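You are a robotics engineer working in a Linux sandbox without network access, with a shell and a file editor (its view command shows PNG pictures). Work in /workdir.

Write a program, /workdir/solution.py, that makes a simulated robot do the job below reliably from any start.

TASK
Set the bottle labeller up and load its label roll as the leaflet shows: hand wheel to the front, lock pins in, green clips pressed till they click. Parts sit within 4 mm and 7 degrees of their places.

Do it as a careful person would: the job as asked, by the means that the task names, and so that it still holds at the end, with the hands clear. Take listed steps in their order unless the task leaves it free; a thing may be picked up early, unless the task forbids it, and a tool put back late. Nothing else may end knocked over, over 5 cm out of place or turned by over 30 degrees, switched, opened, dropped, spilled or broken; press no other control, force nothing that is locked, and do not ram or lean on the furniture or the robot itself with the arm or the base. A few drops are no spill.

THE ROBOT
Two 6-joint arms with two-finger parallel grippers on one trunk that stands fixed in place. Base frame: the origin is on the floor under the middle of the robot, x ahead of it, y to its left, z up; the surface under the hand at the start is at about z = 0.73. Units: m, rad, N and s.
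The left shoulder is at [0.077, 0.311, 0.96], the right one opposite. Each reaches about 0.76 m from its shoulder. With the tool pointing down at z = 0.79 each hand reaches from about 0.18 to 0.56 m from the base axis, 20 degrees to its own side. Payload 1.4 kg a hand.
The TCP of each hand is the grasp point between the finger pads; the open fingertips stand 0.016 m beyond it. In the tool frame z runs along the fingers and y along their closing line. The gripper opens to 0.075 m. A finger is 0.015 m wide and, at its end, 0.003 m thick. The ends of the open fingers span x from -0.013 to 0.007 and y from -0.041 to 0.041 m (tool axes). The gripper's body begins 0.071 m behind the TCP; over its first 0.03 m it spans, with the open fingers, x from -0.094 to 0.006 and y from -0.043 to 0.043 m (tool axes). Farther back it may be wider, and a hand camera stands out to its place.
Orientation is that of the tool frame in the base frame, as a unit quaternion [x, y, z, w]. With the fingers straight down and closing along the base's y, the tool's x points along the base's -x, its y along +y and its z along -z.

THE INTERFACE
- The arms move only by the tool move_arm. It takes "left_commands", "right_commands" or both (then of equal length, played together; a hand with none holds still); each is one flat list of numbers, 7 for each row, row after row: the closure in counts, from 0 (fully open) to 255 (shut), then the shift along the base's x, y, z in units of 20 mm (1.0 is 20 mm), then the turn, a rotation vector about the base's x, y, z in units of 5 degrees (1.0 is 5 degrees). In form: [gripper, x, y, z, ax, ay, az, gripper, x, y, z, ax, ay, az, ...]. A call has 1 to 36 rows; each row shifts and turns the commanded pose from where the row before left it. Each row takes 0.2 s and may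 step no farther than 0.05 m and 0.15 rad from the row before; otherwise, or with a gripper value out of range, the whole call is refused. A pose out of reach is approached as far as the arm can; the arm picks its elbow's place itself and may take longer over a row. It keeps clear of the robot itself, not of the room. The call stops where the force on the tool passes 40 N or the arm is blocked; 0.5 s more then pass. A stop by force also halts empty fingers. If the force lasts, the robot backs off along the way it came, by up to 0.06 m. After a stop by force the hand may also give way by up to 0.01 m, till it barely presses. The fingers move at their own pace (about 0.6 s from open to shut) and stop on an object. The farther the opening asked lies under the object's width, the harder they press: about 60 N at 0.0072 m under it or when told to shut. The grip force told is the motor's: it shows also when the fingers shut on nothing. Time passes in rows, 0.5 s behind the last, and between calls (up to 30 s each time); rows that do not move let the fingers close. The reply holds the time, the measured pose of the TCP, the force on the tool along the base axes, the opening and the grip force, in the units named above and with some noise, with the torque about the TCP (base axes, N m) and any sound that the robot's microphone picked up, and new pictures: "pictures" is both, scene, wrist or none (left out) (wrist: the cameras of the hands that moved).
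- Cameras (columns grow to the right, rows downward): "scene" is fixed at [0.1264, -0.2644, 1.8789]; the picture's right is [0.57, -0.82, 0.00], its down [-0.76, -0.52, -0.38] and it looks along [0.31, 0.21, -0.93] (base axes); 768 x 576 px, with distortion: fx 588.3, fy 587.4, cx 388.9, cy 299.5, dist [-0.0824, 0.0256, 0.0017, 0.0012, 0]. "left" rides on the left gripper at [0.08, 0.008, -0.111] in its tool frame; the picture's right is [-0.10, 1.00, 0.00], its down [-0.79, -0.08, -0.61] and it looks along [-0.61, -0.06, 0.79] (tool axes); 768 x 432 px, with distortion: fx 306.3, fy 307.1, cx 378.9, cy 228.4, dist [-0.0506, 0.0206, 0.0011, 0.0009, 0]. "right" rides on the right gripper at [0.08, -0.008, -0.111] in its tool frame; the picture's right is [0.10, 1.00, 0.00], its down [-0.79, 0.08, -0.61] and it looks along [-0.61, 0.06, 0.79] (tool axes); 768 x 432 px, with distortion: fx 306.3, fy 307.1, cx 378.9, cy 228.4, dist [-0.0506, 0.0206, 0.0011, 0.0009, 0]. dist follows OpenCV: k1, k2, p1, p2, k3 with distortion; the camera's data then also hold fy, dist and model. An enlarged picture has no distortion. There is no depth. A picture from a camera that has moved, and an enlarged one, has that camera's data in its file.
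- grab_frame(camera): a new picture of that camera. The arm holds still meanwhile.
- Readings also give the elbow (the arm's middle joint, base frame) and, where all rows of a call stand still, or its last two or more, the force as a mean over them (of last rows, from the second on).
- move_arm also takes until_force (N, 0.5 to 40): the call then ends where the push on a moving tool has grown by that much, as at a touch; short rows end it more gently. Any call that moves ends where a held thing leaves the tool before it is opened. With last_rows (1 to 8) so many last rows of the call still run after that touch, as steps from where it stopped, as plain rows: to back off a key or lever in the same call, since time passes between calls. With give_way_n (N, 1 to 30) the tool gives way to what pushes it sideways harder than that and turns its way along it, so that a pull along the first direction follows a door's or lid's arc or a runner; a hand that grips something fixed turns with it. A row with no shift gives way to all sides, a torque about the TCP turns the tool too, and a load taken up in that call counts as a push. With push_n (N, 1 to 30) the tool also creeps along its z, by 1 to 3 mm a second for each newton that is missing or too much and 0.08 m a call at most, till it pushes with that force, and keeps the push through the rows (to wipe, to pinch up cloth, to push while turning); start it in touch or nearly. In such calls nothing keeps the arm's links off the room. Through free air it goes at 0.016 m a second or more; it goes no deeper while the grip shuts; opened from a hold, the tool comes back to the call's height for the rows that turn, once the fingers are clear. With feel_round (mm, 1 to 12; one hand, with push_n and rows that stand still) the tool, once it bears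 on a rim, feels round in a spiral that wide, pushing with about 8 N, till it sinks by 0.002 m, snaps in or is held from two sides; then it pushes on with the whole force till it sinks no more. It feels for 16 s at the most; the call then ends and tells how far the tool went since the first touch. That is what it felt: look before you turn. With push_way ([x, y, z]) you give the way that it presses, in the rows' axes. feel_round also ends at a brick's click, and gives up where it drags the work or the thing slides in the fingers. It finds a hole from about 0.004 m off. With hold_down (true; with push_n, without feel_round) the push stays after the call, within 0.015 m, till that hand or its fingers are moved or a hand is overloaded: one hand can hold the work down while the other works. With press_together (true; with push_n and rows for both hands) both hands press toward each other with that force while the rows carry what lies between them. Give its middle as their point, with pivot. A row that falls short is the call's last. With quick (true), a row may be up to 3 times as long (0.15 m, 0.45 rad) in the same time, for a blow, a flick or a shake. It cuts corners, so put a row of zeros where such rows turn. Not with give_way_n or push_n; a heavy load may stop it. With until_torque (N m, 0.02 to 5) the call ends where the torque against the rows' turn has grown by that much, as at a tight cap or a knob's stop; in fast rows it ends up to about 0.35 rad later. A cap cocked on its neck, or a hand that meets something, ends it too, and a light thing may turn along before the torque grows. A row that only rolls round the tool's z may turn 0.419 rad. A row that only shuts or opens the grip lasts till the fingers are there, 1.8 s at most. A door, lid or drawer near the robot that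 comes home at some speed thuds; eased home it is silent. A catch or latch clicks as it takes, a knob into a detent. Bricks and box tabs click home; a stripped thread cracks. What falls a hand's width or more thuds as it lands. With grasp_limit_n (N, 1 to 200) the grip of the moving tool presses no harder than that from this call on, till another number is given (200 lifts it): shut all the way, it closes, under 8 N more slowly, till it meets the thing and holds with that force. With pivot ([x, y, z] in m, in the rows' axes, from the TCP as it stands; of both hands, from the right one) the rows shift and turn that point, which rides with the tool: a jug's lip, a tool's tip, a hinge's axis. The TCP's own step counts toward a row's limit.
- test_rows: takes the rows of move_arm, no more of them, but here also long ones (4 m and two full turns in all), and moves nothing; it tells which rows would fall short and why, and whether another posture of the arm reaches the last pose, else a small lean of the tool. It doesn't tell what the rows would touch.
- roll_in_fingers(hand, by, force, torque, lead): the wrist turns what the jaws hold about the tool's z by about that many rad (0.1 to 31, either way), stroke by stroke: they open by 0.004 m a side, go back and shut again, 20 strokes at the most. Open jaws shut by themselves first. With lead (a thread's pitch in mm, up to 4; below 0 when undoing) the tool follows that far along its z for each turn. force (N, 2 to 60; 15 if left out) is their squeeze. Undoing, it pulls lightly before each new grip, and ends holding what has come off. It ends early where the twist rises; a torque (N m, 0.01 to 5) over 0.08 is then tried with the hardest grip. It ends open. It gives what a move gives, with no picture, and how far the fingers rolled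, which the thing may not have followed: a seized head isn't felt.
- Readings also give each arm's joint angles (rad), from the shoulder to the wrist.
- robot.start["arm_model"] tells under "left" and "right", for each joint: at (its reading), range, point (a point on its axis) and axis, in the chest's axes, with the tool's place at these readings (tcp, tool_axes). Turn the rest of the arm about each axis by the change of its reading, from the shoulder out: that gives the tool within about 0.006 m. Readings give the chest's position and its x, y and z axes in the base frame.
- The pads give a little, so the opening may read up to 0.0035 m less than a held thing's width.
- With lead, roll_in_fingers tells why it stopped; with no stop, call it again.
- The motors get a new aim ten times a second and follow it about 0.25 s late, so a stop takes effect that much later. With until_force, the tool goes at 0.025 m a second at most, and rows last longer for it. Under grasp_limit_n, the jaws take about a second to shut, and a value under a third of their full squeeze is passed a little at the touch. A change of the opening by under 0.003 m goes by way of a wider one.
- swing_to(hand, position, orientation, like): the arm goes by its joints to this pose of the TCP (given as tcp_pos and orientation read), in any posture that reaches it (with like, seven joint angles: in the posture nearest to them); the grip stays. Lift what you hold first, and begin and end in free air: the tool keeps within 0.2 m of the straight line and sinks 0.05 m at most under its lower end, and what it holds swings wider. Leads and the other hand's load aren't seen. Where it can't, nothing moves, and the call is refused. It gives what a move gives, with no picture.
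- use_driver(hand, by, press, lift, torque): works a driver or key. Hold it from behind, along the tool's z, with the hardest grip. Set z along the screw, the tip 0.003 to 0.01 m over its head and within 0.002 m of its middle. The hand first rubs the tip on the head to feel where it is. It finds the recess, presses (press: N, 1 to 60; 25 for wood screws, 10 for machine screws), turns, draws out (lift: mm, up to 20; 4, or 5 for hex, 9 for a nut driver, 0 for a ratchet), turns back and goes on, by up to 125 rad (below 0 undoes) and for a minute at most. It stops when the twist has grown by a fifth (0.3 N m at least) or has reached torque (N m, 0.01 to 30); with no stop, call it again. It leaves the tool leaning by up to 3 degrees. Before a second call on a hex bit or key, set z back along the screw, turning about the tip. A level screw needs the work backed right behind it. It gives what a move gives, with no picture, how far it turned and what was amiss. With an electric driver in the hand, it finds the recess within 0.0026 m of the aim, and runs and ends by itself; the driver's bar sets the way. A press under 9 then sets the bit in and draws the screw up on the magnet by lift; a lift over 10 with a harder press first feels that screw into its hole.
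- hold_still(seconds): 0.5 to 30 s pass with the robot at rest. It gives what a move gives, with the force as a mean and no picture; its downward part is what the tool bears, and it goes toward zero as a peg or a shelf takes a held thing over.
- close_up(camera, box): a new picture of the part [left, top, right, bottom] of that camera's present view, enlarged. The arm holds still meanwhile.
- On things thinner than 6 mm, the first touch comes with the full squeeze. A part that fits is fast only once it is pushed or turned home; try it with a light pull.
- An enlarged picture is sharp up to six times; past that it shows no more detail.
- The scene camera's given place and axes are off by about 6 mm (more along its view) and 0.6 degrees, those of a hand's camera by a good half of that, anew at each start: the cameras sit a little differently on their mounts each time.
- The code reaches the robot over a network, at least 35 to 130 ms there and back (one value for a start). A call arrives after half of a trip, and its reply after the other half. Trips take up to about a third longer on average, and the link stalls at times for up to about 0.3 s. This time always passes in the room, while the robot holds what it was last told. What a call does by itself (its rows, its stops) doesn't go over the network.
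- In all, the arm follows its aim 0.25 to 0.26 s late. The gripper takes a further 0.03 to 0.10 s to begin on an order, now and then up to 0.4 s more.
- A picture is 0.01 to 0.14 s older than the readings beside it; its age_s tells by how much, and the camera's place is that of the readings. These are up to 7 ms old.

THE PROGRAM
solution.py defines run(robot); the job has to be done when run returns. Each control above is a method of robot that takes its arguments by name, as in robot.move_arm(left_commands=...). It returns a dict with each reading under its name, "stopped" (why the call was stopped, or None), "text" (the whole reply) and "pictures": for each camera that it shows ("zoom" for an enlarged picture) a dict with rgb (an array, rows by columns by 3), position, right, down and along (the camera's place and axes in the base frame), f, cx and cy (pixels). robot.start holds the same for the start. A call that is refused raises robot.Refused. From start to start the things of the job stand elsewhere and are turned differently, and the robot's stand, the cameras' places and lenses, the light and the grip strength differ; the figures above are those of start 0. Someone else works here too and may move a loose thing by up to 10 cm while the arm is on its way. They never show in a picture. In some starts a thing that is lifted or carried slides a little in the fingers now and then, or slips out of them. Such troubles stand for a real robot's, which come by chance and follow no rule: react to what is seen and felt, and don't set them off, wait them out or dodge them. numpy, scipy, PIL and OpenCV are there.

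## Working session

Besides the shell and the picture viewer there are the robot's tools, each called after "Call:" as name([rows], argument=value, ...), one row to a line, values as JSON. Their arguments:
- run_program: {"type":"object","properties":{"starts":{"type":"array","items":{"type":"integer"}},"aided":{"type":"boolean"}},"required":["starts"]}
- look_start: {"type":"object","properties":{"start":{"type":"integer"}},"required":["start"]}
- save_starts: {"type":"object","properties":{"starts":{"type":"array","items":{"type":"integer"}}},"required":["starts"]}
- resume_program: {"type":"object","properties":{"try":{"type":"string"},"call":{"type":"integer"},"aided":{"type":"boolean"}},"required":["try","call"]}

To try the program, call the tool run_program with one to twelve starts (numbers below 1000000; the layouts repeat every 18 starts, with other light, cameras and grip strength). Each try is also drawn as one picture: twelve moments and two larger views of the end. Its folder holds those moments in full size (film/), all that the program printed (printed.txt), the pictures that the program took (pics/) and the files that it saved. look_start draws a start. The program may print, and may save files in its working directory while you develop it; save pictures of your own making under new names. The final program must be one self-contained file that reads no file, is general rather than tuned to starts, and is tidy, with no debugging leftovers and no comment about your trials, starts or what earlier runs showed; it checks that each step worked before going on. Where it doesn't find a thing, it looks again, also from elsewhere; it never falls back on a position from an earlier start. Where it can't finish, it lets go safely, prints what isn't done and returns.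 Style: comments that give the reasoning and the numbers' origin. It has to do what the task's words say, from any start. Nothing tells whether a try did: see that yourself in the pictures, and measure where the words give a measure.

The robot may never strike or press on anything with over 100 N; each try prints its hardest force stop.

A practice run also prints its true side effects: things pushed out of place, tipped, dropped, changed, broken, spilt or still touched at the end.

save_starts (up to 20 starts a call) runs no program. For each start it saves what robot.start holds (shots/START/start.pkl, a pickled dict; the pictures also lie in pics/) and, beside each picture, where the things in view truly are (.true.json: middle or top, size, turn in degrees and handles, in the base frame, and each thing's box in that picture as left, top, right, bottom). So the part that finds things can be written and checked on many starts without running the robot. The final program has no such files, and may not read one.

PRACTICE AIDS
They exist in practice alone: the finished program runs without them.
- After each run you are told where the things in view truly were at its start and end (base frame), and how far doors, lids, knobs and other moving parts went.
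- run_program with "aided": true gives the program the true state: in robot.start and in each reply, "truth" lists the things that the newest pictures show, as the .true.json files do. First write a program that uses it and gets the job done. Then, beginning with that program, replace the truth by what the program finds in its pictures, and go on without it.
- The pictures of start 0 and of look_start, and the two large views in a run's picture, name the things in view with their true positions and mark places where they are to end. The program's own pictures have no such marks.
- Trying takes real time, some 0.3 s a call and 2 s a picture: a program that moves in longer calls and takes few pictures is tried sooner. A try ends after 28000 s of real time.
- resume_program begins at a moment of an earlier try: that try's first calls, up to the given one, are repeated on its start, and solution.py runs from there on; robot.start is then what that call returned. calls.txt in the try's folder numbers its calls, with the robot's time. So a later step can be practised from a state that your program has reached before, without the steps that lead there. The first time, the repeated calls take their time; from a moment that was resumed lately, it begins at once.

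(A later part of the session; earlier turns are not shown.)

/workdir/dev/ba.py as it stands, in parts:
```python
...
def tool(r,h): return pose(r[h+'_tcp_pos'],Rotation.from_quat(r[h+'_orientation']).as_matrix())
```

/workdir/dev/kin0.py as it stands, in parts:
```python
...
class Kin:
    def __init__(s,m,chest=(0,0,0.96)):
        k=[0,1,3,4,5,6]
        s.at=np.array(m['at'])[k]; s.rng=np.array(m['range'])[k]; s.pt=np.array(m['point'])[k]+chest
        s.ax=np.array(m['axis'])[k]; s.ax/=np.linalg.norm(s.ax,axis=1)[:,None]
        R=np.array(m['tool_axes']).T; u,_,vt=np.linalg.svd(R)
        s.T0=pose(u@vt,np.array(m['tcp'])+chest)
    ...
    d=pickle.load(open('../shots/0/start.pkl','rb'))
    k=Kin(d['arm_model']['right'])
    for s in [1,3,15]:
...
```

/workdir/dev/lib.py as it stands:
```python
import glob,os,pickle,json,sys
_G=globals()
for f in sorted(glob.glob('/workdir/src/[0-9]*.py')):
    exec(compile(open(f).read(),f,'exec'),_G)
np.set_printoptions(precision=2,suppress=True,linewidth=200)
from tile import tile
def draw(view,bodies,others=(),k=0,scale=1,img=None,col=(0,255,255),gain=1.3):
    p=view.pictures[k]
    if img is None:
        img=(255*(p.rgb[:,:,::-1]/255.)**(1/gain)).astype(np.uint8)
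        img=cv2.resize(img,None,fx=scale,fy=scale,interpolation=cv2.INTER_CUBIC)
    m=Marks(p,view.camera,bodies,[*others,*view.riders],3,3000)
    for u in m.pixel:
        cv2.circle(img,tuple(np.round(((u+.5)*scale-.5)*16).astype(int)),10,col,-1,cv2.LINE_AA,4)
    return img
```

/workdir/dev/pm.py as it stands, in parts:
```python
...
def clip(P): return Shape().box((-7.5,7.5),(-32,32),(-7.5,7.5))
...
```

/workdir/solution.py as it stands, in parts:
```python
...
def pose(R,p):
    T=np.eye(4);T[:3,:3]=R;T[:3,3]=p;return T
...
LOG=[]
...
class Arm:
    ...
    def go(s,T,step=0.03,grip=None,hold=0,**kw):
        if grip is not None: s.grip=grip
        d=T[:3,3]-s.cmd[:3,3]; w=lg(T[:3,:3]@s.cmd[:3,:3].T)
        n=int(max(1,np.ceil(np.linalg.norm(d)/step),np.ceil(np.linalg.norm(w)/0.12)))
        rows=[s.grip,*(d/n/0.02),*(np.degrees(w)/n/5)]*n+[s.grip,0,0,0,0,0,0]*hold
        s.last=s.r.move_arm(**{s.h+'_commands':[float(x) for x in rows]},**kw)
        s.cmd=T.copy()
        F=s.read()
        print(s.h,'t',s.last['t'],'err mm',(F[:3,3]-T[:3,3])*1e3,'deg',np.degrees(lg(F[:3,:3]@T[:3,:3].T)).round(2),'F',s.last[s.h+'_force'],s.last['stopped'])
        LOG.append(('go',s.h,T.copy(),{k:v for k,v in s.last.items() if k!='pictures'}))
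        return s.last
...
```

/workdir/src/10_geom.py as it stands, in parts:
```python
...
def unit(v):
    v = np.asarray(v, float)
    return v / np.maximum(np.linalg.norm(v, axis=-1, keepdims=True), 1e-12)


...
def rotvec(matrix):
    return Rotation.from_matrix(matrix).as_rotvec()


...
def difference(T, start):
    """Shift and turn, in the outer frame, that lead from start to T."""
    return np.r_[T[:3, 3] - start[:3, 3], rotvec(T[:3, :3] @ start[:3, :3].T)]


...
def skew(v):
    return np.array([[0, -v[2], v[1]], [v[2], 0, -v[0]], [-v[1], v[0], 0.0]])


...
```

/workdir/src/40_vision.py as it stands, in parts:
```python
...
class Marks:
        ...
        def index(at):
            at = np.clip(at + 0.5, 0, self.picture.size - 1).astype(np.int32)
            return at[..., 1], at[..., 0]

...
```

```bash
cd /workdir; python3 - <<'E'
import sys; sys.path.insert(0,'dev')
from pm import *
L=pickle.load(open('runs/007_start9/log.pkl','rb'))[0]
r=[l for l in L if l[0]=='go'][1][3]
print({k:v for k,v in r.items() if k!='text'}); print(r['text'])
W=pickle.load(open('dev/wv.pkl','rb'))
np.set_printoptions(precision=1)
for w in W:
    d=difference(w['true'],w['read']); Q=rotvec(w['read'][:3,:3].T@w['true'][:3,:3])
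    print(w['s'],w['h'][0],d[:3]*1e3,d[3:]/DEG,Q/DEG,np.array(w['r'][w['h']+'_joint angles'])[[0,1,3,4,5,6]], '%.2f'%w['sh'])
E
tail -5 runs/007_start9/calls.txt | cut -c1-200
```

```text
{'stopped': None, 't': 7.0, 'left_tcp_pos': [0.3788, 0.3005, 0.8948], 'left_orientation': [0.7, 0.714, -0.011, -0.01], 'left_force': [5.3, -0.4, 0.4], 'left_mean force': [5.91, 0.05, 0.44], 'left_moment': [0.0, 0.07, 0.03], 'left_finger_gap': 0.0752, 'left_gripper_force': 0.2, 'left_joint angles': [0.133, 0.269, 0.0, 1.864, 1.038, 1.566, -1.419], 'left_elbow': [0.1464, 0.2846, 1.2103], 'right_tcp_pos': [0.2701, -0.4515, 0.9594], 'right_orientation': [0.008, 1.0, 0.004, -0.01], 'right_force': [-0.6, -0.3, 0.1], 'right_mean force': [-0.28, -0.12, 0.21], 'right_moment': [-0.01, 0.01, 0.01], 'right_finger_gap': 0.0749, 'right_gripper_force': 0.0, 'right_joint angles': [-0.538, 0.115, 0.0, 1.789, 1.258, 1.576, -0.52], 'right_elbow': [0.1008, -0.325, 1.2209], "left joints allow a turn about the tool's z of": [0.524, -3.665], 'chest position': [0.0003, -0.0, 0.9599], 'chest axes': [[1.0, 0.0, 0.0], [0.0, 1.0, 0.0], [0.0, 0.0, 1.0]], 'truth': [{'name': 'yellow guide disc', 'centre': [0.385, 0.407, 0.772], 'size': [0.068, 0.008, 0.068], 'yaw': -98.0, 'tilt': 0, 'foot_top_z': [0.738, 0.806]}, {'name': 'yellow guide disc', 'centre': [0.465, 0.395, 0.772], 'size': [0.068, 0.008, 0.068], 'yaw': -98.0, 'tilt': 0, 'foot_top_z': [0.738, 0.806]}, {'name': 'label roll', 'centre': [0.437, 0.276, 0.766], 'size': [0.056, 0.04, 0.056], 'yaw': 74.0, 'tilt': 0, 'foot_top_z': [0.738, 0.794]}, {'name': 'blue take-up spool', 'centre': [0.65, 0.424, 0.754], 'size': [0.04, 0.056, 0.04], 'yaw': 95.0, 'tilt': 9, 'foot_top_z': [0.73, 0.778]}, {'name': 'red lock pin', 'centre': [0.577, 0.404, 0.77], 'size': [0.013, 0.013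, 0.06], 'yaw': -98.0, 'tilt': 0, 'foot_top_z': [0.74, 0.8]}, {'name': 'red lock pin', 'centre': [0.569, 0.349, 0.77], 'size': [0.013, 0.013, 0.06], 'yaw': -98.0, 'tilt': 0, 'foot_top_z': [0.74, 0.8]}, {'name': 'side plate', 'centre': [0.549, -0.33, 0.765], 'size': [0.12, 0.008, 0.055], 'yaw': -89.0, 'tilt': 0, 'foot_top_z': [0.738, 0.793]}, {'name': 'side plate', 'centre': [0.607, -0.329, 0.765], 'size': [0.12, 0.008, 0.055], 'yaw': -89.0, 'tilt': 0, 'foot_top_z': [0.738, 0.793]}, {'name': 'orange drive roller', 'centre': [0.488, -0.449, 0.75], 'size': [0.039, 0.146, 0.039], 'yaw': 165.0, 'tilt': 7, 'foot_top_z': [0.722, 0.779]}, {'name': 'black roller', 'centre': [0.375, -0.113, 0.744], 'size': [0.028, 0.132, 0.028], 'yaw': 92.0, 'tilt': 49, 'foot_top_z': [0.725, 0.764]}, {'name': 'white peel plate', 'centre': [0.427, -0.225, 0.756], 'size': [0.004, 0.136, 0.036], 'yaw': -89.0, 'tilt': 0, 'foot_top_z': [0.738, 0.774]}, {'name': 'green axle clip', 'centre': [0.548, -0.227, 0.745], 'size': [0.064, 0.015, 0.015], 'yaw': -89.0, 'tilt': 0, 'foot_top_z': [0.738, 0.753]}, {'name': 'green axle clip', 'centre': [0.591, -0.197, 0.745], 'size': [0.064, 0.015, 0.015], 'yaw': -77.0, 'tilt': 0, 'foot_top_z': [0.738, 0.753]}, {'name': 'reel board', 'centre': [0.482, 0.342, 0.748], 'size': [0.21, 0.3, 0.036], 'yaw': -98.0, 'tilt': 0, 'foot_top_z': [0.73, 0.766]}, {'name': 'labeller base', 'centre': [0.52, 0.025, 0.782], 'size': [0.34, 0.17, 0.105], 'yaw': -90.0, 'tilt': 0, 'foot_top_z': [0.73, 0.835]}, {'name': 'roller board', 'centre': [0.489, -0.296, 0.74], 'size': [0.21, 0.3, 0.021], 'yaw': -89.0, 'tilt': 0, 'foot_top_z': [0.73, 0.751]}]}
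t: 7.0
left_tcp_pos: [0.3788, 0.3005, 0.8948]
left_orientation: [0.7, 0.714, -0.011, -0.01]
left_force: [5.3, -0.4, 0.4]
left_mean force: [5.91, 0.05, 0.44]
left_moment: [0.0, 0.07, 0.03]
left_finger_gap: 0.0752
left_gripper_force: 0.2
left_joint angles: [0.133, 0.269, 0.0, 1.864, 1.038, 1.566, -1.419]
left_elbow: [0.1464, 0.2846, 1.2103]
right_tcp_pos: [0.2701, -0.4515, 0.9594]
right_orientation: [0.008, 1.0, 0.004, -0.01]
right_force: [-0.6, -0.3, 0.1]
right_mean force: [-0.28, -0.12, 0.21]
right_moment: [-0.01, 0.01, 0.01]
right_finger_gap: 0.0749
right_gripper_force: 0.0
right_joint angles: [-0.538, 0.115, 0.0, 1.789, 1.258, 1.576, -0.52]
right_elbow: [0.1008, -0.325, 1.2209]
left joints allow a turn about the tool's z of: [0.524, -3.665]
chest position: [0.0003, -0.0, 0.9599]
chest axes: [[1.0, 0.0, 0.0], [0.0, 1.0, 0.0], [0.0, 0.0, 1.0]]
9 l [-1.  -0.9  3.1] [-1.4 -2.5  2.1] [ 1.3 -2.5 -2.1] [0.  0.4 1.7 1.1 1.6 0. ] 0.74
9 l [-3.  -1.2  2.4] [-1.1 -2.3  2.6] [-2.2 -1.2 -2.5] [ 0.1  0.3  1.9  1.   1.6 -1.4] 0.69
9 l [-2.9 -1.3  2.2] [-1.2 -2.3  2.7] [-2.3 -1.3 -2.7] [ 0.1  0.3  1.9  1.   1.6 -1.4] 0.65
9 l [-2.8 -1.1  2.1] [-1.2 -2.3  2.6] [-2.3 -1.3 -2.6] [ 0.1  0.3  1.9  1.   1.6 -1.4] 0.62
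9 l [1.6 1.4 3.7] [-1.3 -2.5  2. ] [ 2.8  0.4 -2. ] [-0.1  0.3  1.8  1.1  1.6  1.1] 0.67
9 l [-0.5  0.8  2. ] [-1.  -2.7  1.1] [ 1.1 -2.7 -1.2] [-0.2  0.5  1.5  1.1  1.6 -0.2] 0.69
9 l [-1.9  0.7 11.2] [-0.  -2.3  3. ] [-1.1 -2.2 -2.8] [-0.2  0.7  1.4  0.7  1.5 -0.2] 0.53
9 l [-1.4  0.7  5.1] [-1.2 -2.9  1.1] [ 0.7 -2.9 -1.5] [-0.4  0.1  2.2  0.4  1.4 -0.3] 0.67
9 l [-3.7  0.5  4.3] [-2.4 -1.4  1.5] [ 1.5 -1.5 -2.4] [0.4 0.4 1.8 0.6 1.7 0.4] 0.55
9 l [-2.2 -1.5  6.3] [-2.6 -3.1  1. ] [ 1.5 -3.1 -2.3] [0.5 0.4 2.1 0.1 1.8 0.4] 0.65
9 l [-7.6 -1.4  3.3] [-1.7 -0.2  1.5] [ 1.2 -0.2 -1.9] [0.4 0.7 1.1 1.  1.7 0.4] 0.51
9 l [-1.5  0.4  2.8] [-2.4 -0.9  1. ] [ 1.2 -1.7 -1.8] [0.6 0.7 1.1 0.9 1.8 0. ] 0.66
9 l [-1.  -0.   2.3] [-1.2 -2.4  1.9] [ 1.2 -2.4 -2. ] [-0.1  0.3  1.7  1.1  1.6 -0.1] 0.72
9 r [-1.3 -1.2  3.8] [-1.4 -0.   5.2] [ 1.5  0.  -5.2] [-0.1  0.5  1.6  1.1  1.6 -0.1] 0.74
9 r [-1.1 -1.4  2.7] [-3.5 -0.9  4.1] [ 1.7 -0.9 -5.1] [-0.1  0.7  1.5  0.6  1.6 -0.1] 0.62
9 r [-0.8 -1.2  1.2] [-4.2 -0.7  3.5] [ 1.4 -0.8 -5.3] [-0.1  0.7  1.5  0.3  1.6 -0.1] 0.80
9 r [ 0.2 -2.3  1. ] [-2.4  0.   4.8] [ 1.6  0.1 -5.2] [0.2 0.6 1.6 0.8 1.6 0.2] 0.66
9 r [ 0.  -4.3  0.9] [-3.6 -1.5  4.6] [ 1.6 -1.4 -5.7] [0.6 0.6 1.5 0.7 1.8 0.5] 0.70
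9 r [-2.2 -2.2 -0.7] [-4.2 -2.   4.7] [ 1.4 -2.  -6.2] [0.5 0.8 1.3 0.6 1.8 0.5] 0.68
9 r [-4.8  3.5 -0.4] [-2.6  0.   5.2] [ 0.5 -1.6 -5.6] [-0.1  0.5  1.8  0.7  1.6  1.1] 0.69
9 r [3.4 0.2 1.1] [-2.1 -0.3  6. ] [ 0.9  0.9 -6.2] [ 0.1  0.5  1.7  0.8  1.6 -0.9] 0.77
0 r [-1.1 -2.1  2.9] [ 0.3 -0.6  0.1] [-0.3 -0.6 -0.1] [0.1 0.5 1.5 1.2 1.6 0.1] 0.73
0 r [-3.9  1.1  3.7] [ 0.6 -0.1  0.1] [-0.6 -0.1  0. ] [0.1 0.6 1.5 0.9 1.6 0.1] 0.78
0 r [ 0.9 -1.5  1.8] [ 0.5 -1.   0.1] [-0.4 -1.  -0.2] [0.3 0.5 1.8 0.9 1.6 0.3] 0.68
0 r [ 2.7 -0.7  1.1] [ 0.5 -1.1  0. ] [-0.5 -1.1 -0. ] [0.6 0.9 0.8 1.3 1.6 0.6] 0.74
0 r [-5.7 -5.6  0. ] [-0.4  0.9  0.1] [ 0.3  0.9 -0.2] [0.6 0.8 1.3 0.8 1.7 0.6] 0.69
0 r [3.1 1.6 1.1] [ 0.6 -1.   0.1] [-0.6 -1.   0. ] [0.8 1.2 0.3 1.3 1.8 0.8] 0.69
0 r [-1.8 -1.3  1. ] [-0.3 -0.3  1. ] [-0.4 -0.4 -1. ] [0.5 0.9 1.2 1.1 1.6 2. ] 0.84
0 r [-0.4 -3.4 -0.3] [-0.4 -0.2 -0.6] [0.2 0.3 0.7] [ 0.6  1.   1.   1.2  1.6 -1. ] 0.91
0 r [-1.1  1.8  1.7] [-0.3 -0.7  1.2] [-0.7 -0.4 -1.1] [-0.1  0.6  1.6  1.   1.6  1.5] 0.72
0 r [-1.6 -1.8  2.6] [ 0.  -0.3  0. ] [-0.3  0.  -0. ] [0.1 0.4 2.  0.8 1.6 1.6] 0.78
0 r [-1.8 -2.4  2.2] [ 0.3 -0.6 -0.9] [ 0.6 -0.4  0.9] [ 0.3  0.4  1.9  0.8  1.6 -1.2] 0.69
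0 l [-2.6 -0.3  4.2] [0.8 0.8 8. ] [-0.6  0.7 -8. ] [-0.3  0.4  1.7  1.1  1.6 -0.3] 0.76
0 l [-2.4 -1.   3.3] [-0.4  0.7  8.8] [-1.   0.8 -8.7] [-0.3  0.8  1.2  1.   1.5 -0.3] 0.73
0 l [-3.1 -3.6  1.3] [-2.   1.3  8.3] [-0.6  1.3 -8.6] [-0.4  0.1  2.3  0.5  1.4 -0.4] 0.74
0 l [0.8 2.1 2.2] [-0.5 -0.2  8. ] [-1.2 -0.5 -7.9] [0.3 0.4 1.7 0.8 1.6 0.3] 0.72
0 l [-7.4  3.9 -0.1] [-1.9  1.4  7.6] [-1.4  1.5 -7.7] [0.4 0.3 2.1 0.3 1.7 0.3] 0.70
0 l [-4.9  4.3  2.9] [ 0.2 -1.1  9.1] [-1.3  0.  -9.1] [ 0.3  0.6  1.4  1.1  1.6 -0.9] 0.79
60 52.1 s grab_frame
61 52.2 s close_up
62 56.7 s move_arm
63 56.8 s grab_frame
64 56.9 s close_up
```

```bash
cd /workdir; cat > src/50_arm.py <<'E'
# ---------------------------------------------------------------------------------------------
# Arms: kinematics, and moves that allow for the joints' friction
# ---------------------------------------------------------------------------------------------

class Chain:
    """Kinematics from the robot's arm model, for many postures at once."""
    JOINTS = [0, 1, 3, 4, 5, 6]     # the model's third joint is fixed
    LEVER = np.array([1, 1, 1, 0.2, 0.2, 0.2])      # m a radian: weighs turns against shifts

    def __init__(self, model, tcp):
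        self.at, self.limits, point, axis = (np.array(model[key], float)[self.JOINTS]
                                             for key in ('at', 'range', 'point', 'axis'))
        self.point = point + np.array(tcp) - model['tcp']
        self.axis = unit(axis)
        self.cross = np.array([skew(a) for a in self.axis])
        self.tool = pose(tcp, Rotation.from_matrix(np.transpose(model['tool_axes'])).as_matrix())

    def forward(self, q):
        """Tool poses and Jacobians."""
        turn = (np.asarray(q) - self.at)[..., None, None]
        links = np.zeros((*turn.shape[:-2], 4, 4))
        links[..., :3, :3] = np.eye(3) + np.sin(turn) * self.cross + (1 - np.cos(turn)) * (self.cross @ self.cross)
        links[..., :3, 3] = self.point - (links[..., :3, :3] @ self.point[..., None])[..., 0]
        links[..., 3, 3] = 1
        for k in range(1, 6):
            links[..., k, :, :] = links[..., k - 1, :, :] @ links[..., k, :, :]
        T = links[..., 5, :, :] @ self.tool
        axes = (links[..., :3, :3] @ self.axis[..., None])[..., 0]
        points = (links[..., :3, :3] @ self.point[..., None])[..., 0] + links[..., :3, 3]
        J = np.concatenate([np.cross(axes, T[..., None, :3, 3] - points), axes], -1)
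        return T, J.swapaxes(-1, -2)

    def inverse(self, T, seed=None):
        """Postures for tool poses, and how far each stays inside the joint limits (-1: out of reach)."""
        T = np.asarray(T)
        q = np.broadcast_to(self.at if seed is None else seed, (*T.shape[:-2], 6)).copy()
        if seed is None:
            out, home = T[..., :3, 3] - self.point[0], self.tool[:3, 3] - self.point[0]
            q[..., 0] += np.arctan2(out[..., 1], out[..., 0]) - np.arctan2(home[1], home[0])
            q[..., 5] = 0
        for _ in range(30):
            F, J = self.forward(q)
            turn = rotvec((T[..., :3, :3] @ F[..., :3, :3].swapaxes(-1, -2)).reshape(-1, 3, 3))
            miss = np.concatenate([T[..., :3, 3] - F[..., :3, 3], turn.reshape(*q.shape[:-1], 3)], -1) * self.LEVER
            if np.abs(miss).max() < 1e-5:
                break
            J = J * self.LEVER[:, None]
            step = np.linalg.solve(J.swapaxes(-1, -2) @ J + 1e-5 * np.eye(6), J.swapaxes(-1, -2) @ miss[..., None])[..., 0]
            step *= np.minimum(1, 0.5 / np.abs(step).max(-1, keepdims=True, initial=1e-9))
            q = np.clip(q + step, *self.limits.T)
        room = np.minimum(q - self.limits[:, 0], self.limits[:, 1] - q).min(-1)
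        return q, np.where(np.abs(miss).max(-1) < 3e-4, room, -1)


class Arm:
    """A joint stays put until its aim is a dead band away, and then trails the aim by that much."""
    BAND = np.array([8, 28, 14, 26, 18, 15]) * 1e-3     # rad, measured in slow moves to and fro
    SPAN = 0.0752       # m between the open fingers

    def __init__(self, robot, side):
        self.robot, self.side = robot, side
        self.chain = Chain(robot.start['arm_model'][side], robot.start[side + '_tcp_pos'])
        self.closure = 0
        self.read(robot.start)
        self.aim = self.q.copy()

    def read(self, reply):
        """The angles come in steps of 1 mrad; the TCP's reading, in 0.1 mm, refines them."""
        self.reply = reply
        q = np.array(reply[self.side + '_joint angles'])[Chain.JOINTS]
        T, J = self.chain.forward(q)
        miss = reply[self.side + '_tcp_pos'] - T[:3, 3]
        self.q = q + J[:3].T @ np.linalg.solve(J[:3] @ J[:3].T + 0.05 * np.eye(3), miss)
        self.T, self.J = self.chain.forward(self.q)
        self.gap = reply[self.side + '_finger_gap']
        self.force = np.array(reply.get(self.side + '_mean force', reply[self.side + '_force']))

    def play(self, aims, **options):
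        """Send the joints through these aims, one a row, or more rows where a step is too long."""
        path = [self.aim]
        for aim in aims:
            step = difference(*self.chain.forward([aim, path[-1]])[0])
            count = int(max(np.linalg.norm(step[:3]) / 0.04, np.linalg.norm(step[3:]) / 0.13)) + 1
            path += list(np.linspace(path[-1], aim, count + 1)[1:])
        poses = self.chain.forward(path)[0]
        rows = [[self.closure, *difference(b, a) / np.repeat([20 * MM, 5 * DEG], 3)] for a, b in zip(poses, poses[1:])]
        for first in range(0, len(rows), 36):
            commands = {self.side + '_commands': np.ravel(rows[first:first + 36]).tolist()}
            self.read(self.robot.move_arm(**commands, pictures='none', **options))
            if self.reply['stopped']:
                break
        self.aim = path[-1]
        return self.reply['stopped']
E
cat > build.sh <<'E'
#!/bin/bash
# usage: build.sh [dev file appended]
cd /workdir; cat src/[0-9]*.py > solution.py
for f in "$@"; do cat $f >> solution.py; done
python3 -m py_compile solution.py
E
chmod +x build.sh
cat > dev/e1.py <<'E'
import pickle
np.set_printoptions(precision=1,suppress=True,linewidth=200)
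DOWN=np.diag([-1.,1,-1])
def run(robot):
    A=Arm(robot,'right'); D=A.BAND; LOG={}
    q0,room=A.chain.inverse(pose((0.53,-0.2,0.89),rot(-EY*25*DEG)@DOWN)); print(q0*1e3,room); print(A.chain.forward(q0)[1][:3]*1e3)
    A.play([q0]); 
    # dead band centre
    s=np.array([1,1,-1,1,1,1.])
    for back,rows in ((4,8),(3,6),(3,3),(2.6,10),(3,2)):
        E=[]
        for k in range(7):
            t=q0+np.random.default_rng(k).uniform(-1,1,6)*0.004
            A.play([t+s*D-back*1.3*s*D]*2+list(np.linspace(t+s*D-back*1.3*s*D,t+s*D,rows+1)[1:])+[t+s*D]*2+[t])
            E.append((A.q-t)*1e3)
        E=np.array(E); print('hook',back,rows,'mean',E.mean(0),'sd',E.std(0)); LOG[back,rows]=E
    c=q0-(E.mean(0)*1e-3)*0
    for n in (1,2):
        print('pulse rows',n)
        for a in (1.0,1.3,1.6,1.9,2.2,2.6,3.0):
            out=[]
            for sg in (1,1,-1,-1):
                q=A.q.copy(); A.play([q+sg*a*D]*n+[q,q]); out.append((A.q-q)*1e3)
            print(a,np.array(out).T.round().astype(int).tolist())
E
./build.sh dev/e1.py
```

```text
(no output)
```

Call:
run_program(starts=[1,2], aided=true)

```text
start 1: the program ran to its end; ended at 184 s after 92 calls; force stops 0; side effects: none; picture: runs/008_start1/film.png
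truly, at the start (base frame, m): yellow guide disc middle [0.389, 0.324, 0.772], turned -87.0 degrees; yellow guide disc middle [0.469, 0.327, 0.772], turned -87.0 degrees; label roll middle [0.489, 0.235, 0.767], turned -153.0 degrees; blue take-up spool middle [0.34, 0.108, 0.75], turned 167.0 degrees; red lock pin middle [0.578, 0.357, 0.77], turned -87.0 degrees; red lock pin middle [0.58, 0.302, 0.77], turned -87.0 degrees; side plate middle [0.55, -0.38, 0.765], turned -90.0 degrees; side plate middle [0.608, -0.38, 0.765], turned -90.0 degrees; orange drive roller middle [0.48, -0.45, 0.752], turned 155.0 degrees; black roller middle [0.351, -0.05, 0.744], turned 19.0 degrees; white peel plate middle [0.43, -0.273, 0.756], turned -90.0 degrees; green axle clip middle [0.55, -0.277, 0.745], turned -90.0 degrees; green axle clip middle [0.614, -0.247, 0.745], turned 59.0 degrees; labeller base middle [0.52, -0.025, 0.782], turned -90.0 degrees; reel board middle [0.496, 0.278, 0.748], turned -87.0 degrees; roller board middle [0.49, -0.345, 0.74], turned -90.0 degrees
truly, at the end (base frame, m): yellow guide disc middle [0.389, 0.324, 0.772], turned -87.0 degrees; yellow guide disc middle [0.469, 0.327, 0.772], turned -87.0 degrees; label roll middle [0.489, 0.235, 0.767], turned -153.0 degrees; blue take-up spool middle [0.34, 0.108, 0.75], turned 167.0 degrees; red lock pin middle [0.578, 0.357, 0.77], turned -87.0 degrees; red lock pin middle [0.58, 0.302, 0.77], turned -87.0 degrees; side plate middle [0.55, -0.38, 0.765], turned -90.0 degrees; side plate middle [0.608, -0.38, 0.765], turned -90.0 degrees; orange drive roller middle [0.48, -0.45, 0.752], turned 155.0 degrees; black roller middle [0.351, -0.05, 0.744], turned 19.0 degrees; white peel plate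 middle [0.43, -0.273, 0.756], turned -90.0 degrees; green axle clip middle [0.55, -0.277, 0.745], turned -90.0 degrees; green axle clip middle [0.614, -0.247, 0.745], turned 59.0 degrees; roller board middle [0.49, -0.345, 0.74], turned -90.0 degrees; labeller base middle [0.52, -0.025, 0.782], turned -90.0 degrees; reel board middle [0.496, 0.278, 0.748], turned -87.0 degrees
[ 223.2  616.5 1389.1  709.1 1664.5  203. ] 0.8268354000876929
[[ -99.8  -68.4 -278.4 -230.8   34.1   -0. ]
 [ 469.9  -15.5  -63.2  -52.4 -162.9   44.1]
 [   0.  -460.3 -307.6  -60.2    6.1   -0. ]]
hook 4 8 mean [-1.   2.9 10.9  5.7 -0.4 -2. ] sd [1.1 2.  4.2 2.5 1.2 1.9]
hook 3 6 mean [-0.7  3.1  7.6  6.4 -0.9 -0.7] sd [0.7 2.3 4.8 3.6 1.8 1.1]
hook 3 3 mean [-0.7  6.7  2.6 10.3  0.2  0.5] sd [2.4 3.6 2.3 2.2 2.3 2. ]
hook 2.6 10 mean [0.8 3.1 2.9 9.2 1.4 1.9] sd [0.4 2.2 2.5 2.7 2.9 1.8]
hook 3 2 mean [ 1.2  9.8  2.4  9.4 -0.1  1.7] sd [1.  2.8 4.2 3.3 1.2 0.9]
pulse rows 1
1.0 [[1, 0, 0, 0], [1, 0, 0, 0], [-2, -1, 1, 0], [4, 4, -1, 0], [0, 1, 0, 0], [0, -2, 2, 0]]
1.3 [[-2, 0, 0, -1], [0, 0, -1, 0], [-1, 0, 2, 0], [12, 5, -2, 0], [0, 1, 0, 0], [2, 1, 0, 0]]
1.6 [[1, 2, 0, 0], [2, 0, 0, -1], [-2, 2, -2, 2], [7, 7, 1, -2], [2, 2, 0, 0], [2, 4, 0, 0]]
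1.9 [[7, 3, 2, 1], [17, 11, -9, -6], [8, -1, -1, -3], [19, 18, -8, -6], [7, 3, -2, -5], [10, 9, -2, -5]]
2.2 [[4, 5, 0, -2], [30, 28, -12, -21], [5, 2, -13, 0], [28, 18, -7, -17], [9, 9, -7, -9], [12, 11, -4, -9]]
2.6 [[8, 7, 1, -3], [36, 33, -25, -34], [20, 12, -14, 0], [21, 25, -9, -20], [12, 14, -9, -15], [21, 18, -7, -12]]
3.0 [[9, 8, -4, -2], [32, 33, -32, -26], [23, 23, 1, -10], [20, 16, -19, -16], [17, 16, -14, -16], [21, 20, -10, -9]]
pulse rows 2
1.0 [[2, 1, 1, 0], [0, 0, -2, -1], [7, 0, 2, 0], [2, 3, -3, -5], [0, 0, 0, 0], [5, 0, 0, 0]]
1.3 [[1, 4, 1, 1], [6, 6, 0, -1], [1, -1, 0, 0], [12, 15, -9, -8], [2, 3, -1, -2], [2, 7, 0, 0]]
1.6 [[6, 3, 1, 0], [18, 16, -15, -14], [0, 3, 0, 0], [24, 22, -17, -15], [7, 5, -5, -9], [14, 7, -3, -2]]
1.9 [[7, 4, -1, 0], [31, 30, -15, -13], [12, 8, -14, -12], [24, 23, -11, -10], [9, 9, -9, -12], [14, 14, -9, -7]]
2.2 [[6, 2, -2, -9], [39, 40, -26, -30], [11, 17, -15, -5], [26, 19, -9, -14], [10, 12, -12, -16], [18, 12, -9, -16]]
2.6 [[7, 9, -7, -5], [42, 31, -27, -26], [5, 18, -16, -21], [28, 20, -12, -7], [13, 14, -15, -14], [18, 17, -12, -12]]
3.0 [[10, 12, -6, -6], [30, 36, -20, -21], [14, 10, -21, -22], [25, 21, -9, -7], [12, 14, -19, -16], [16, 22, -10, -7]]

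start 2: the program ran to its end; ended at 185 s after 92 calls; force stops 0; side effects: none; picture: runs/008_start2/film.png
truly, at the start (base frame, m): yellow guide disc middle [0.387, 0.361, 0.772], turned -93.0 degrees; yellow guide disc middle [0.467, 0.357, 0.772], turned -93.0 degrees; label roll middle [0.424, 0.304, 0.766], turned -86.0 degrees; blue take-up spool middle [0.377, 0.05, 0.75], turned -58.0 degrees; red lock pin middle [0.578, 0.376, 0.77], turned -93.0 degrees; red lock pin middle [0.575, 0.321, 0.77], turned -93.0 degrees; side plate middle [0.539, -0.378, 0.765], turned -88.0 degrees; side plate middle [0.597, -0.376, 0.765], turned -88.0 degrees; orange drive roller middle [0.654, -0.415, 0.747], turned -2.0 degrees; black roller middle [0.452, -0.444, 0.752], turned 103.0 degrees; white peel plate middle [0.414, -0.276, 0.756], turned -88.0 degrees; green axle clip middle [0.534, -0.275, 0.745], turned -88.0 degrees; green axle clip middle [0.592, -0.273, 0.745], turned -88.0 degrees; pink cleaning cloth middle [0.43, 0.573, 0.755]; reel board middle [0.489, 0.305, 0.748], turned -93.0 degrees; washing tray middle [0.52, 0.57, 0.742], turned -90.0 degrees
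truly, at the end (base frame, m): yellow guide disc middle [0.387, 0.361, 0.772], turned -93.0 degrees; yellow guide disc middle [0.467, 0.357, 0.772], turned -93.0 degrees; label roll middle [0.424, 0.304, 0.766], turned -86.0 degrees; blue take-up spool middle [0.377, 0.05, 0.75], turned -58.0 degrees; red lock pin middle [0.578, 0.376, 0.77], turned -93.0 degrees; red lock pin middle [0.575, 0.321, 0.77], turned -93.0 degrees; side plate middle [0.539, -0.378, 0.765], turned -88.0 degrees; side plate middle [0.597, -0.376, 0.765], turned -88.0 degrees; orange drive roller middle [0.654, -0.415, 0.747], turned -2.0 degrees; black roller middle [0.452, -0.444, 0.752], turned 103.0 degrees; white peel plate middle [0.414, -0.276, 0.756], turned -88.0 degrees; green axle clip middle [0.534, -0.275, 0.745], turned -88.0 degrees; green axle clip middle [0.592, -0.273, 0.745], turned -88.0 degrees; labeller base middle [0.52, -0.025, 0.782], turned -90.0 degrees; roller board middle [0.477, -0.346, 0.74], turned -88.0 degrees; pink cleaning cloth middle [0.43, 0.573, 0.755]
[ 223.6  617.9 1387.1  709.9 1664.6  203.3] 0.8259763008344485
[[-100.   -68.4 -278.2 -230.7   34.2   -0. ]
 [ 470.2  -15.5  -63.3  -52.5 -162.9   44. ]
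 [   0.  -460.7 -307.7  -60.2    6.2   -0. ]]
hook 4 8 mean [-2.  -0.   9.   4.4 -4.9 -1.2] sd [0.6 1.7 2.7 2.1 1.3 1.7]
hook 3 6 mean [-0.8  1.1  7.3  5.4 -2.1  0.6] sd [0.8 1.7 3.1 2.5 2.1 0.9]
hook 3 3 mean [-0.8  8.5  1.7  9.9 -4.2 -0.4] sd [1.  2.4 2.1 2.2 1.5 0.6]
hook 2.6 10 mean [ 0.3  2.   1.4  8.8 -4.   1.9] sd [0.5 3.1 3.7 4.8 1.3 2.2]
hook 3 2 mean [ 1.1  8.5  3.9  9.4 -4.8  3. ] sd [0.6 2.1 3.1 2.9 1.4 1.3]
pulse rows 1
1.0 [[0, 0, 0, -1], [0, 0, 0, 0], [0, 0, 0, -1], [0, 0, 0, 1], [0, 0, 0, -1], [0, 0, 0, 0]]
1.3 [[0, 0, -1, 0], [0, 1, -1, 0], [0, -1, 0, 0], [5, 8, 0, 0], [1, 0, 0, 0], [1, 0, 0, -1]]
1.6 [[1, 2, -1, 0], [5, 0, -1, 1], [-1, 0, 1, -1], [11, 3, -7, 0], [0, 0, -1, 0], [5, 3, -1, 0]]
1.9 [[3, 2, 1, 1], [23, 17, -2, -1], [0, 0, 0, -5], [24, 18, -7, -9], [5, 5, -2, -1], [10, 9, -4, -3]]
2.2 [[4, 4, 2, 2], [27, 21, -13, -11], [3, 1, -3, -6], [23, 24, -12, -14], [7, 6, -3, -3], [10, 11, -9, -7]]
2.6 [[7, 3, 0, 0], [38, 33, -22, -21], [7, 3, -15, -12], [28, 35, -17, -15], [10, 9, -9, -9], [19, 13, -13, -10]]
3.0 [[9, 8, 1, -1], [37, 41, -29, -26], [10, 6, -13, -21], [34, 37, -20, -14], [14, 16, -11, -17], [19, 18, -6, -8]]
pulse rows 2
1.0 [[0, 3, 0, 0], [1, 0, 0, 0], [-2, 0, -1, 0], [12, 9, 1, 0], [-2, 0, 0, 0], [5, 3, 0, 0]]
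1.3 [[5, 3, 2, -1], [7, 4, -1, 0], [0, -1, -6, -5], [16, 16, -1, -1], [0, 2, 1, -2], [7, 9, 0, 0]]
1.6 [[5, 5, 3, 1], [17, 15, 0, -1], [0, 0, -9, -14], [20, 20, -7, -5], [3, 4, -4, -3], [9, 14, -6, -3]]
1.9 [[7, 4, 3, 1], [27, 24, -14, -9], [0, 7, -10, -18], [33, 26, -14, -12], [5, 5, -7, -6], [16, 15, -8, -6]]
2.2 [[9, 7, 3, -1], [33, 35, -16, -23], [9, 4, -22, -15], [31, 21, -15, -10], [12, 12, -12, -9], [20, 17, -9, -12]]
2.6 [[11, 7, -3, -2], [46, 41, -31, -25], [-3, 3, -21, -25], [36, 34, -14, -12], [17, 14, -15, -16], [18, 17, -9, -5]]
3.0 [[13, 12, -2, -4], [42, 41, -27, -24], [2, -1, -20, -26], [32, 34, -14, -7], [17, 21, -17, -21], [19, 16, -5, -11]]
```

```bash
cd /workdir; cat > dev/e1.py <<'E'
import pickle
np.set_printoptions(precision=1,suppress=True,linewidth=200)
DOWN=np.diag([-1.,1,-1])
def run(robot):
    A=Arm(robot,'right'); D=A.BAND; LOG=[]
    rng=np.random.default_rng(0)
    w=1.5*D
    for P,lean in (((0.53,-0.2,0.89),25),((0.57,-0.1,0.87),30),((0.40,-0.4,0.85),15)):
      q0,room=A.chain.inverse(pose(P,rot(-EY*lean*DEG)@DOWN))
      s=np.sign(q0-A.q); A.play([q0+s*D]*2+[q0]); c=np.zeros(6)
      for k in range(3):
        t=q0+rng.uniform(-1,1,6)*0.01; out=[]
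        for it in range(12):
            e=t-A.q; x=A.J@e; out.append('%.1f'%(np.linalg.norm(x[:3])*1e3))
            move=np.abs(e)>np.array([.8,1.5,1.5,2,2.5,3])*1e-3
            if not move.any(): break
            s=np.sign(e)*move; q=A.q.copy(); amp=s*(w+1.0*np.abs(e))
            A.play([q+c+amp,q+c+e*move]); d=A.q-q
            LOG.append((q,c.copy(),amp,e,d))
            r=s*(e-d); r=np.where(s*d<0.7e-3,np.maximum(r,0.15*D),r)*move*0.6; r=np.clip(r,-.4*D,.4*D)
            c+=s*r/2; w+=r/2
        print(' '.join(out),'|',(t-A.q)*1e3,'w',w*1e3,'c',c*1e3)
    pickle.dump(LOG,open('log.pkl','wb'))
E
./build.sh dev/e1.py
```

```text
(no output)
```

Call:
run_program(starts=[3], aided=true)

```text
start 3: the program ran to its end; ended at 77 s after 70 calls; force stops 0; side effects: none; picture: runs/009_start3/film.png
truly, at the start (base frame, m): yellow guide disc middle [0.428, 0.287, 0.772], turned -94.0 degrees; yellow guide disc middle [0.508, 0.281, 0.772], turned -94.0 degrees; label roll middle [0.467, 0.175, 0.766], turned 66.0 degrees; blue take-up spool middle [0.37, -0.001, 0.75], turned -44.0 degrees; red lock pin middle [0.619, 0.297, 0.77], turned -94.0 degrees; red lock pin middle [0.615, 0.242, 0.77], turned -94.0 degrees; side plate middle [0.55, -0.48, 0.765], turned -90.0 degrees; side plate middle [0.608, -0.48, 0.765], turned -90.0 degrees; orange drive roller middle [0.394, -0.592, 0.747], turned -54.0 degrees; black roller middle [0.318, -0.442, 0.744], turned 0.0 degrees; white peel plate middle [0.43, -0.373, 0.756], turned -90.0 degrees; green axle clip middle [0.539, -0.345, 0.745], turned 77.0 degrees; green axle clip middle [0.615, -0.351, 0.745], turned 135.0 degrees; labeller base middle [0.52, -0.125, 0.782], turned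 -90.0 degrees; roller board middle [0.49, -0.445, 0.74], turned -90.0 degrees; reel board middle [0.529, 0.229, 0.748], turned -94.0 degrees
truly, at the end (base frame, m): yellow guide disc middle [0.428, 0.287, 0.772], turned -94.0 degrees; yellow guide disc middle [0.508, 0.281, 0.772], turned -94.0 degrees; label roll middle [0.467, 0.175, 0.766], turned 66.0 degrees; blue take-up spool middle [0.37, -0.001, 0.75], turned -44.0 degrees; red lock pin middle [0.619, 0.297, 0.77], turned -94.0 degrees; red lock pin middle [0.615, 0.242, 0.77], turned -94.0 degrees; side plate middle [0.55, -0.48, 0.765], turned -90.0 degrees; side plate middle [0.608, -0.48, 0.765], turned -90.0 degrees; orange drive roller middle [0.394, -0.592, 0.747], turned -54.0 degrees; black roller middle [0.318, -0.442, 0.744], turned 0.0 degrees; white peel plate middle [0.43, -0.373, 0.756], turned -90.0 degrees; green axle clip middle [0.539, -0.345, 0.745], turned 77.0 degrees; green axle clip middle [0.615, -0.351, 0.745], turned 135.0 degrees; roller board middle [0.49, -0.445, 0.74], turned -90.0 degrees; labeller base middle [0.52, -0.125, 0.782], turned -90.0 degrees; labeller leaflet middle [0.806, -0.474, 0.863], turned -104.0 degrees
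18.1 8.2 1.9 1.9 1.7 0.8 | [-0.6 -0.8  1.4  1.3  1.   2.5] w [12.4 42.  25.1 38.6 30.5 24.8] c [ 0.4  0.  -1.   0.4  3.5  2.3]
12.4 2.6 2.3 0.8 0.8 0.7 0.5 0.5 | [ 0.7 -1.4  1.4  0.5  1.1 -1.7] w [12.4 41.8 26.  38.7 30.5 27.6] c [ 1.3 -0.7 -1.7  0.5  3.5 -0.4]
7.6 7.2 3.0 2.2 1.1 1.3 0.9 0.6 0.5 0.9 2.3 1.5 | [ 0.1  1.2 -4.4  0.1  0.3 -2. ] w [13.3 48.6 27.6 40.8 30.5 27.3] c [ 0.6 -6.8 -4.5 -1.5  3.5 -0.6]
14.7 3.2 1.2 1.5 1.0 3.2 8.1 2.5 2.4 1.0 | [-0.7 -0.6 -0.9 -1.3  0.1 -0.5] w [13.8 52.7 26.6 41.2 32.9 27.1] c [ 1.  -3.7 -0.9 -0.4  2.4 -0.2]
10.9 4.0 1.5 3.4 3.0 2.6 0.5 0.9 | [-0.1  0.   1.3  1.9  0.7  1.5] w [15.1 52.7 31.8 40.1 32.9 27.1] c [ 1.6 -3.7 -3.1 -1.3  2.4 -0.2]
7.3 1.2 0.8 1.1 0.6 1.8 1.7 0.4 1.4 1.4 0.3 0.9 | [-0.9 -0.9  1.5  1.7 -1.5 -1.3] w [16.2 52.7 31.8 39.5 33.6 27.2] c [ 1.7 -3.7 -1.6 -3.6  1.7 -0.3]
4.1 6.1 1.3 4.1 0.4 0.4 0.4 0.5 | [-0.2  0.3  1.1 -0.9  1.9  0.2] w [15.7 45.  29.3 38.1 35.1 29.2] c [-0.4 -5.5 -2.3  0.1 -1.5 -2. ]
6.4 1.5 1.0 1.3 1.3 2.0 0.6 | [-0.1 -0.4 -1.4  1.6 -2.   1.2] w [15.8 45.  27.9 37.8 35.7 30.9] c [-0.3 -5.6 -4.4  1.7 -2.1 -0.4]
7.5 2.3 0.8 | [-0.8  1.1  1.1 -1.3  0.7 -2. ] w [16.6 45.2 30.4 41.2 37.2 31.5] c [-1.1 -5.4 -2.  -1.7 -0.6 -1. ]
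```

```bash
cd /workdir; cat > dev/e1.py <<'E'
import pickle
np.set_printoptions(precision=1,suppress=True,linewidth=200)
DOWN=np.diag([-1.,1,-1])
def run(robot):
    A=Arm(robot,'right'); D=A.BAND; LOG=[]
    R=rot(-EY*25*DEG)@DOWN
    def show(tag):
        w=np.r_[A.force,A.reply['right_moment']]
        print(tag,'p',A.T[:3,3]*1e3,'aim-q',(A.aim-A.q)*1e3,'F',A.force,'tau',(A.J.T@w).round(2).tolist(),A.reply['stopped'] or '')
    A.closure=255
    for z in (0.85,0.765):
        q0,room=A.chain.inverse(pose((0.53,-0.075,z),R)); s=np.sign(q0-A.q); A.play([q0+s*D]*2+[q0]*3); show('free')
    for k in range(7):
        A.play([A.aim+[0,0.02,0,0,0,0]]*3); show('J2')
    base=A.aim.copy()
    for j,amps in ((0,(.02,-.02)),(2,(.04,-.04)),(3,(.08,-.08)),(4,(.08,-.08)),(5,(.08,-.08))):
        for a in amps:
            A.play([base+np.eye(6)[j]*a]*3); show(f'j{j} {a}')
        A.play([base])
    q1=A.chain.inverse(pose((0.53,-0.075,.79),R))[0]
    A.play([q1]*3); show('up')
    r=robot.move_arm(right_commands=[255,0,0,-0.3,0,0,0]*10,until_force=5,pictures='none'); A.read(r); show('until'); 
    r=robot.move_arm(right_commands=[255,0,0,0.6,0,0,0]*4+[255,0,0,0,0,0,0]*2,pictures='none'); A.read(r); show('up48')
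    r=robot.move_arm(right_commands=[255,0,0,-0.3,0,0,0]*6,pictures='none'); A.read(r); show('down36')
    r=robot.move_arm(right_commands=[255,0,0,0,0,0,0]*15,push_n=10,push_way=[0,0,-1],pictures='none'); A.read(r); show('push'); print(r['text'][:300])
    r=robot.move_arm(right_commands=[255,0,0,0,0,0,0]*3,pictures='none'); A.read(r); show('after')
    r=robot.move_arm(right_commands=[255,0,0,0,0,0,0]*3,push_n=10,feel_round=4,push_way=[0,0,-1],pictures='none'); A.read(r); show('feel'); print(r['text'][:400])
    r=robot.move_arm(right_commands=[255,0,0,0.6,0,0,0]*4+[255,0,0,0,0,0,0]*2,pictures='none'); A.read(r); show('up48')
E
./build.sh dev/e1.py
```

```text
(no output)
```

Call:
run_program(starts=[1], aided=true)

```text
start 1: the program crashed; ended at 0 s after 1 calls; force stops 0; side effects: none; picture: runs/010_start1/film.png
truly, at the start (base frame, m): yellow guide disc middle [0.389, 0.324, 0.772], turned -87.0 degrees; yellow guide disc middle [0.469, 0.327, 0.772], turned -87.0 degrees; label roll middle [0.489, 0.235, 0.767], turned -153.0 degrees; blue take-up spool middle [0.34, 0.108, 0.75], turned 167.0 degrees; red lock pin middle [0.578, 0.357, 0.77], turned -87.0 degrees; red lock pin middle [0.58, 0.302, 0.77], turned -87.0 degrees; side plate middle [0.55, -0.38, 0.765], turned -90.0 degrees; side plate middle [0.608, -0.38, 0.765], turned -90.0 degrees; orange drive roller middle [0.48, -0.45, 0.752], turned 155.0 degrees; black roller middle [0.351, -0.05, 0.744], turned 19.0 degrees; white peel plate middle [0.43, -0.273, 0.756], turned -90.0 degrees; green axle clip middle [0.55, -0.277, 0.745], turned -90.0 degrees; green axle clip middle [0.614, -0.247, 0.745], turned 59.0 degrees; labeller base middle [0.52, -0.025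, 0.782], turned -90.0 degrees; reel board middle [0.496, 0.278, 0.748], turned -87.0 degrees; roller board middle [0.49, -0.345, 0.74], turned -90.0 degrees
truly, at the end (base frame, m): yellow guide disc middle [0.389, 0.324, 0.772], turned -87.0 degrees; yellow guide disc middle [0.469, 0.327, 0.772], turned -87.0 degrees; label roll middle [0.489, 0.235, 0.767], turned -153.0 degrees; blue take-up spool middle [0.34, 0.108, 0.75], turned 167.0 degrees; red lock pin middle [0.578, 0.357, 0.77], turned -87.0 degrees; red lock pin middle [0.58, 0.302, 0.77], turned -87.0 degrees; side plate middle [0.55, -0.38, 0.765], turned -90.0 degrees; side plate middle [0.608, -0.38, 0.765], turned -90.0 degrees; orange drive roller middle [0.48, -0.45, 0.752], turned 155.0 degrees; black roller middle [0.351, -0.05, 0.744], turned 19.0 degrees; white peel plate middle [0.43, -0.273, 0.756], turned -90.0 degrees; green axle clip middle [0.55, -0.277, 0.745], turned -90.0 degrees; green axle clip middle [0.614, -0.247, 0.745], turned 59.0 degrees; labeller base middle [0.52, -0.025, 0.782], turned -90.0 degrees; reel board middle [0.496, 0.278, 0.748], turned -87.0 degrees; roller board middle [0.49, -0.345, 0.74], turned -90.0 degrees
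Traceback (most recent call last):
  File "solution.py", line 563, in run
    q0,room=A.chain.inverse(pose((0.53,-0.075,z),R)); s=np.sign(q0-A.q); A.play([q0+s*D]*2+[q0]*3); show('free')
                                                                         ~~~~~~^^^^^^^^^^^^^^^^^^^
  File "solution.py", line 547, in play
    self.read(self.robot.move_arm(**commands, pictures='none', **options))
              ~~~~~~~~~~~~~~~~~~~^^^^^^^^^^^^^^^^^^^^^^^^^^^^^^^^^^^^^^^^
Refused: row 12 steps farther than a row can; nothing moved
```

```bash
cd /workdir; python3 - <<'E'
s=open('src/50_arm.py').read()
old=s[s.index("            step = difference(*self.chain.forward([aim"):s.index("        poses = self.chain.forward(path)[0]")]
new='''            speed = self.chain.forward(np.linspace(path[-1], aim, 9))[1] @ (aim - path[-1])
            count = int(np.max(np.linalg.norm(speed.reshape(-1, 2, 3), axis=2) / (0.045, 0.14))) + 1
            path += list(np.linspace(path[-1], aim, count + 1)[1:])
'''
open('src/50_arm.py','w').write(s.replace(old,new))
E
./build.sh dev/e1.py
```

```text
(no output)
```

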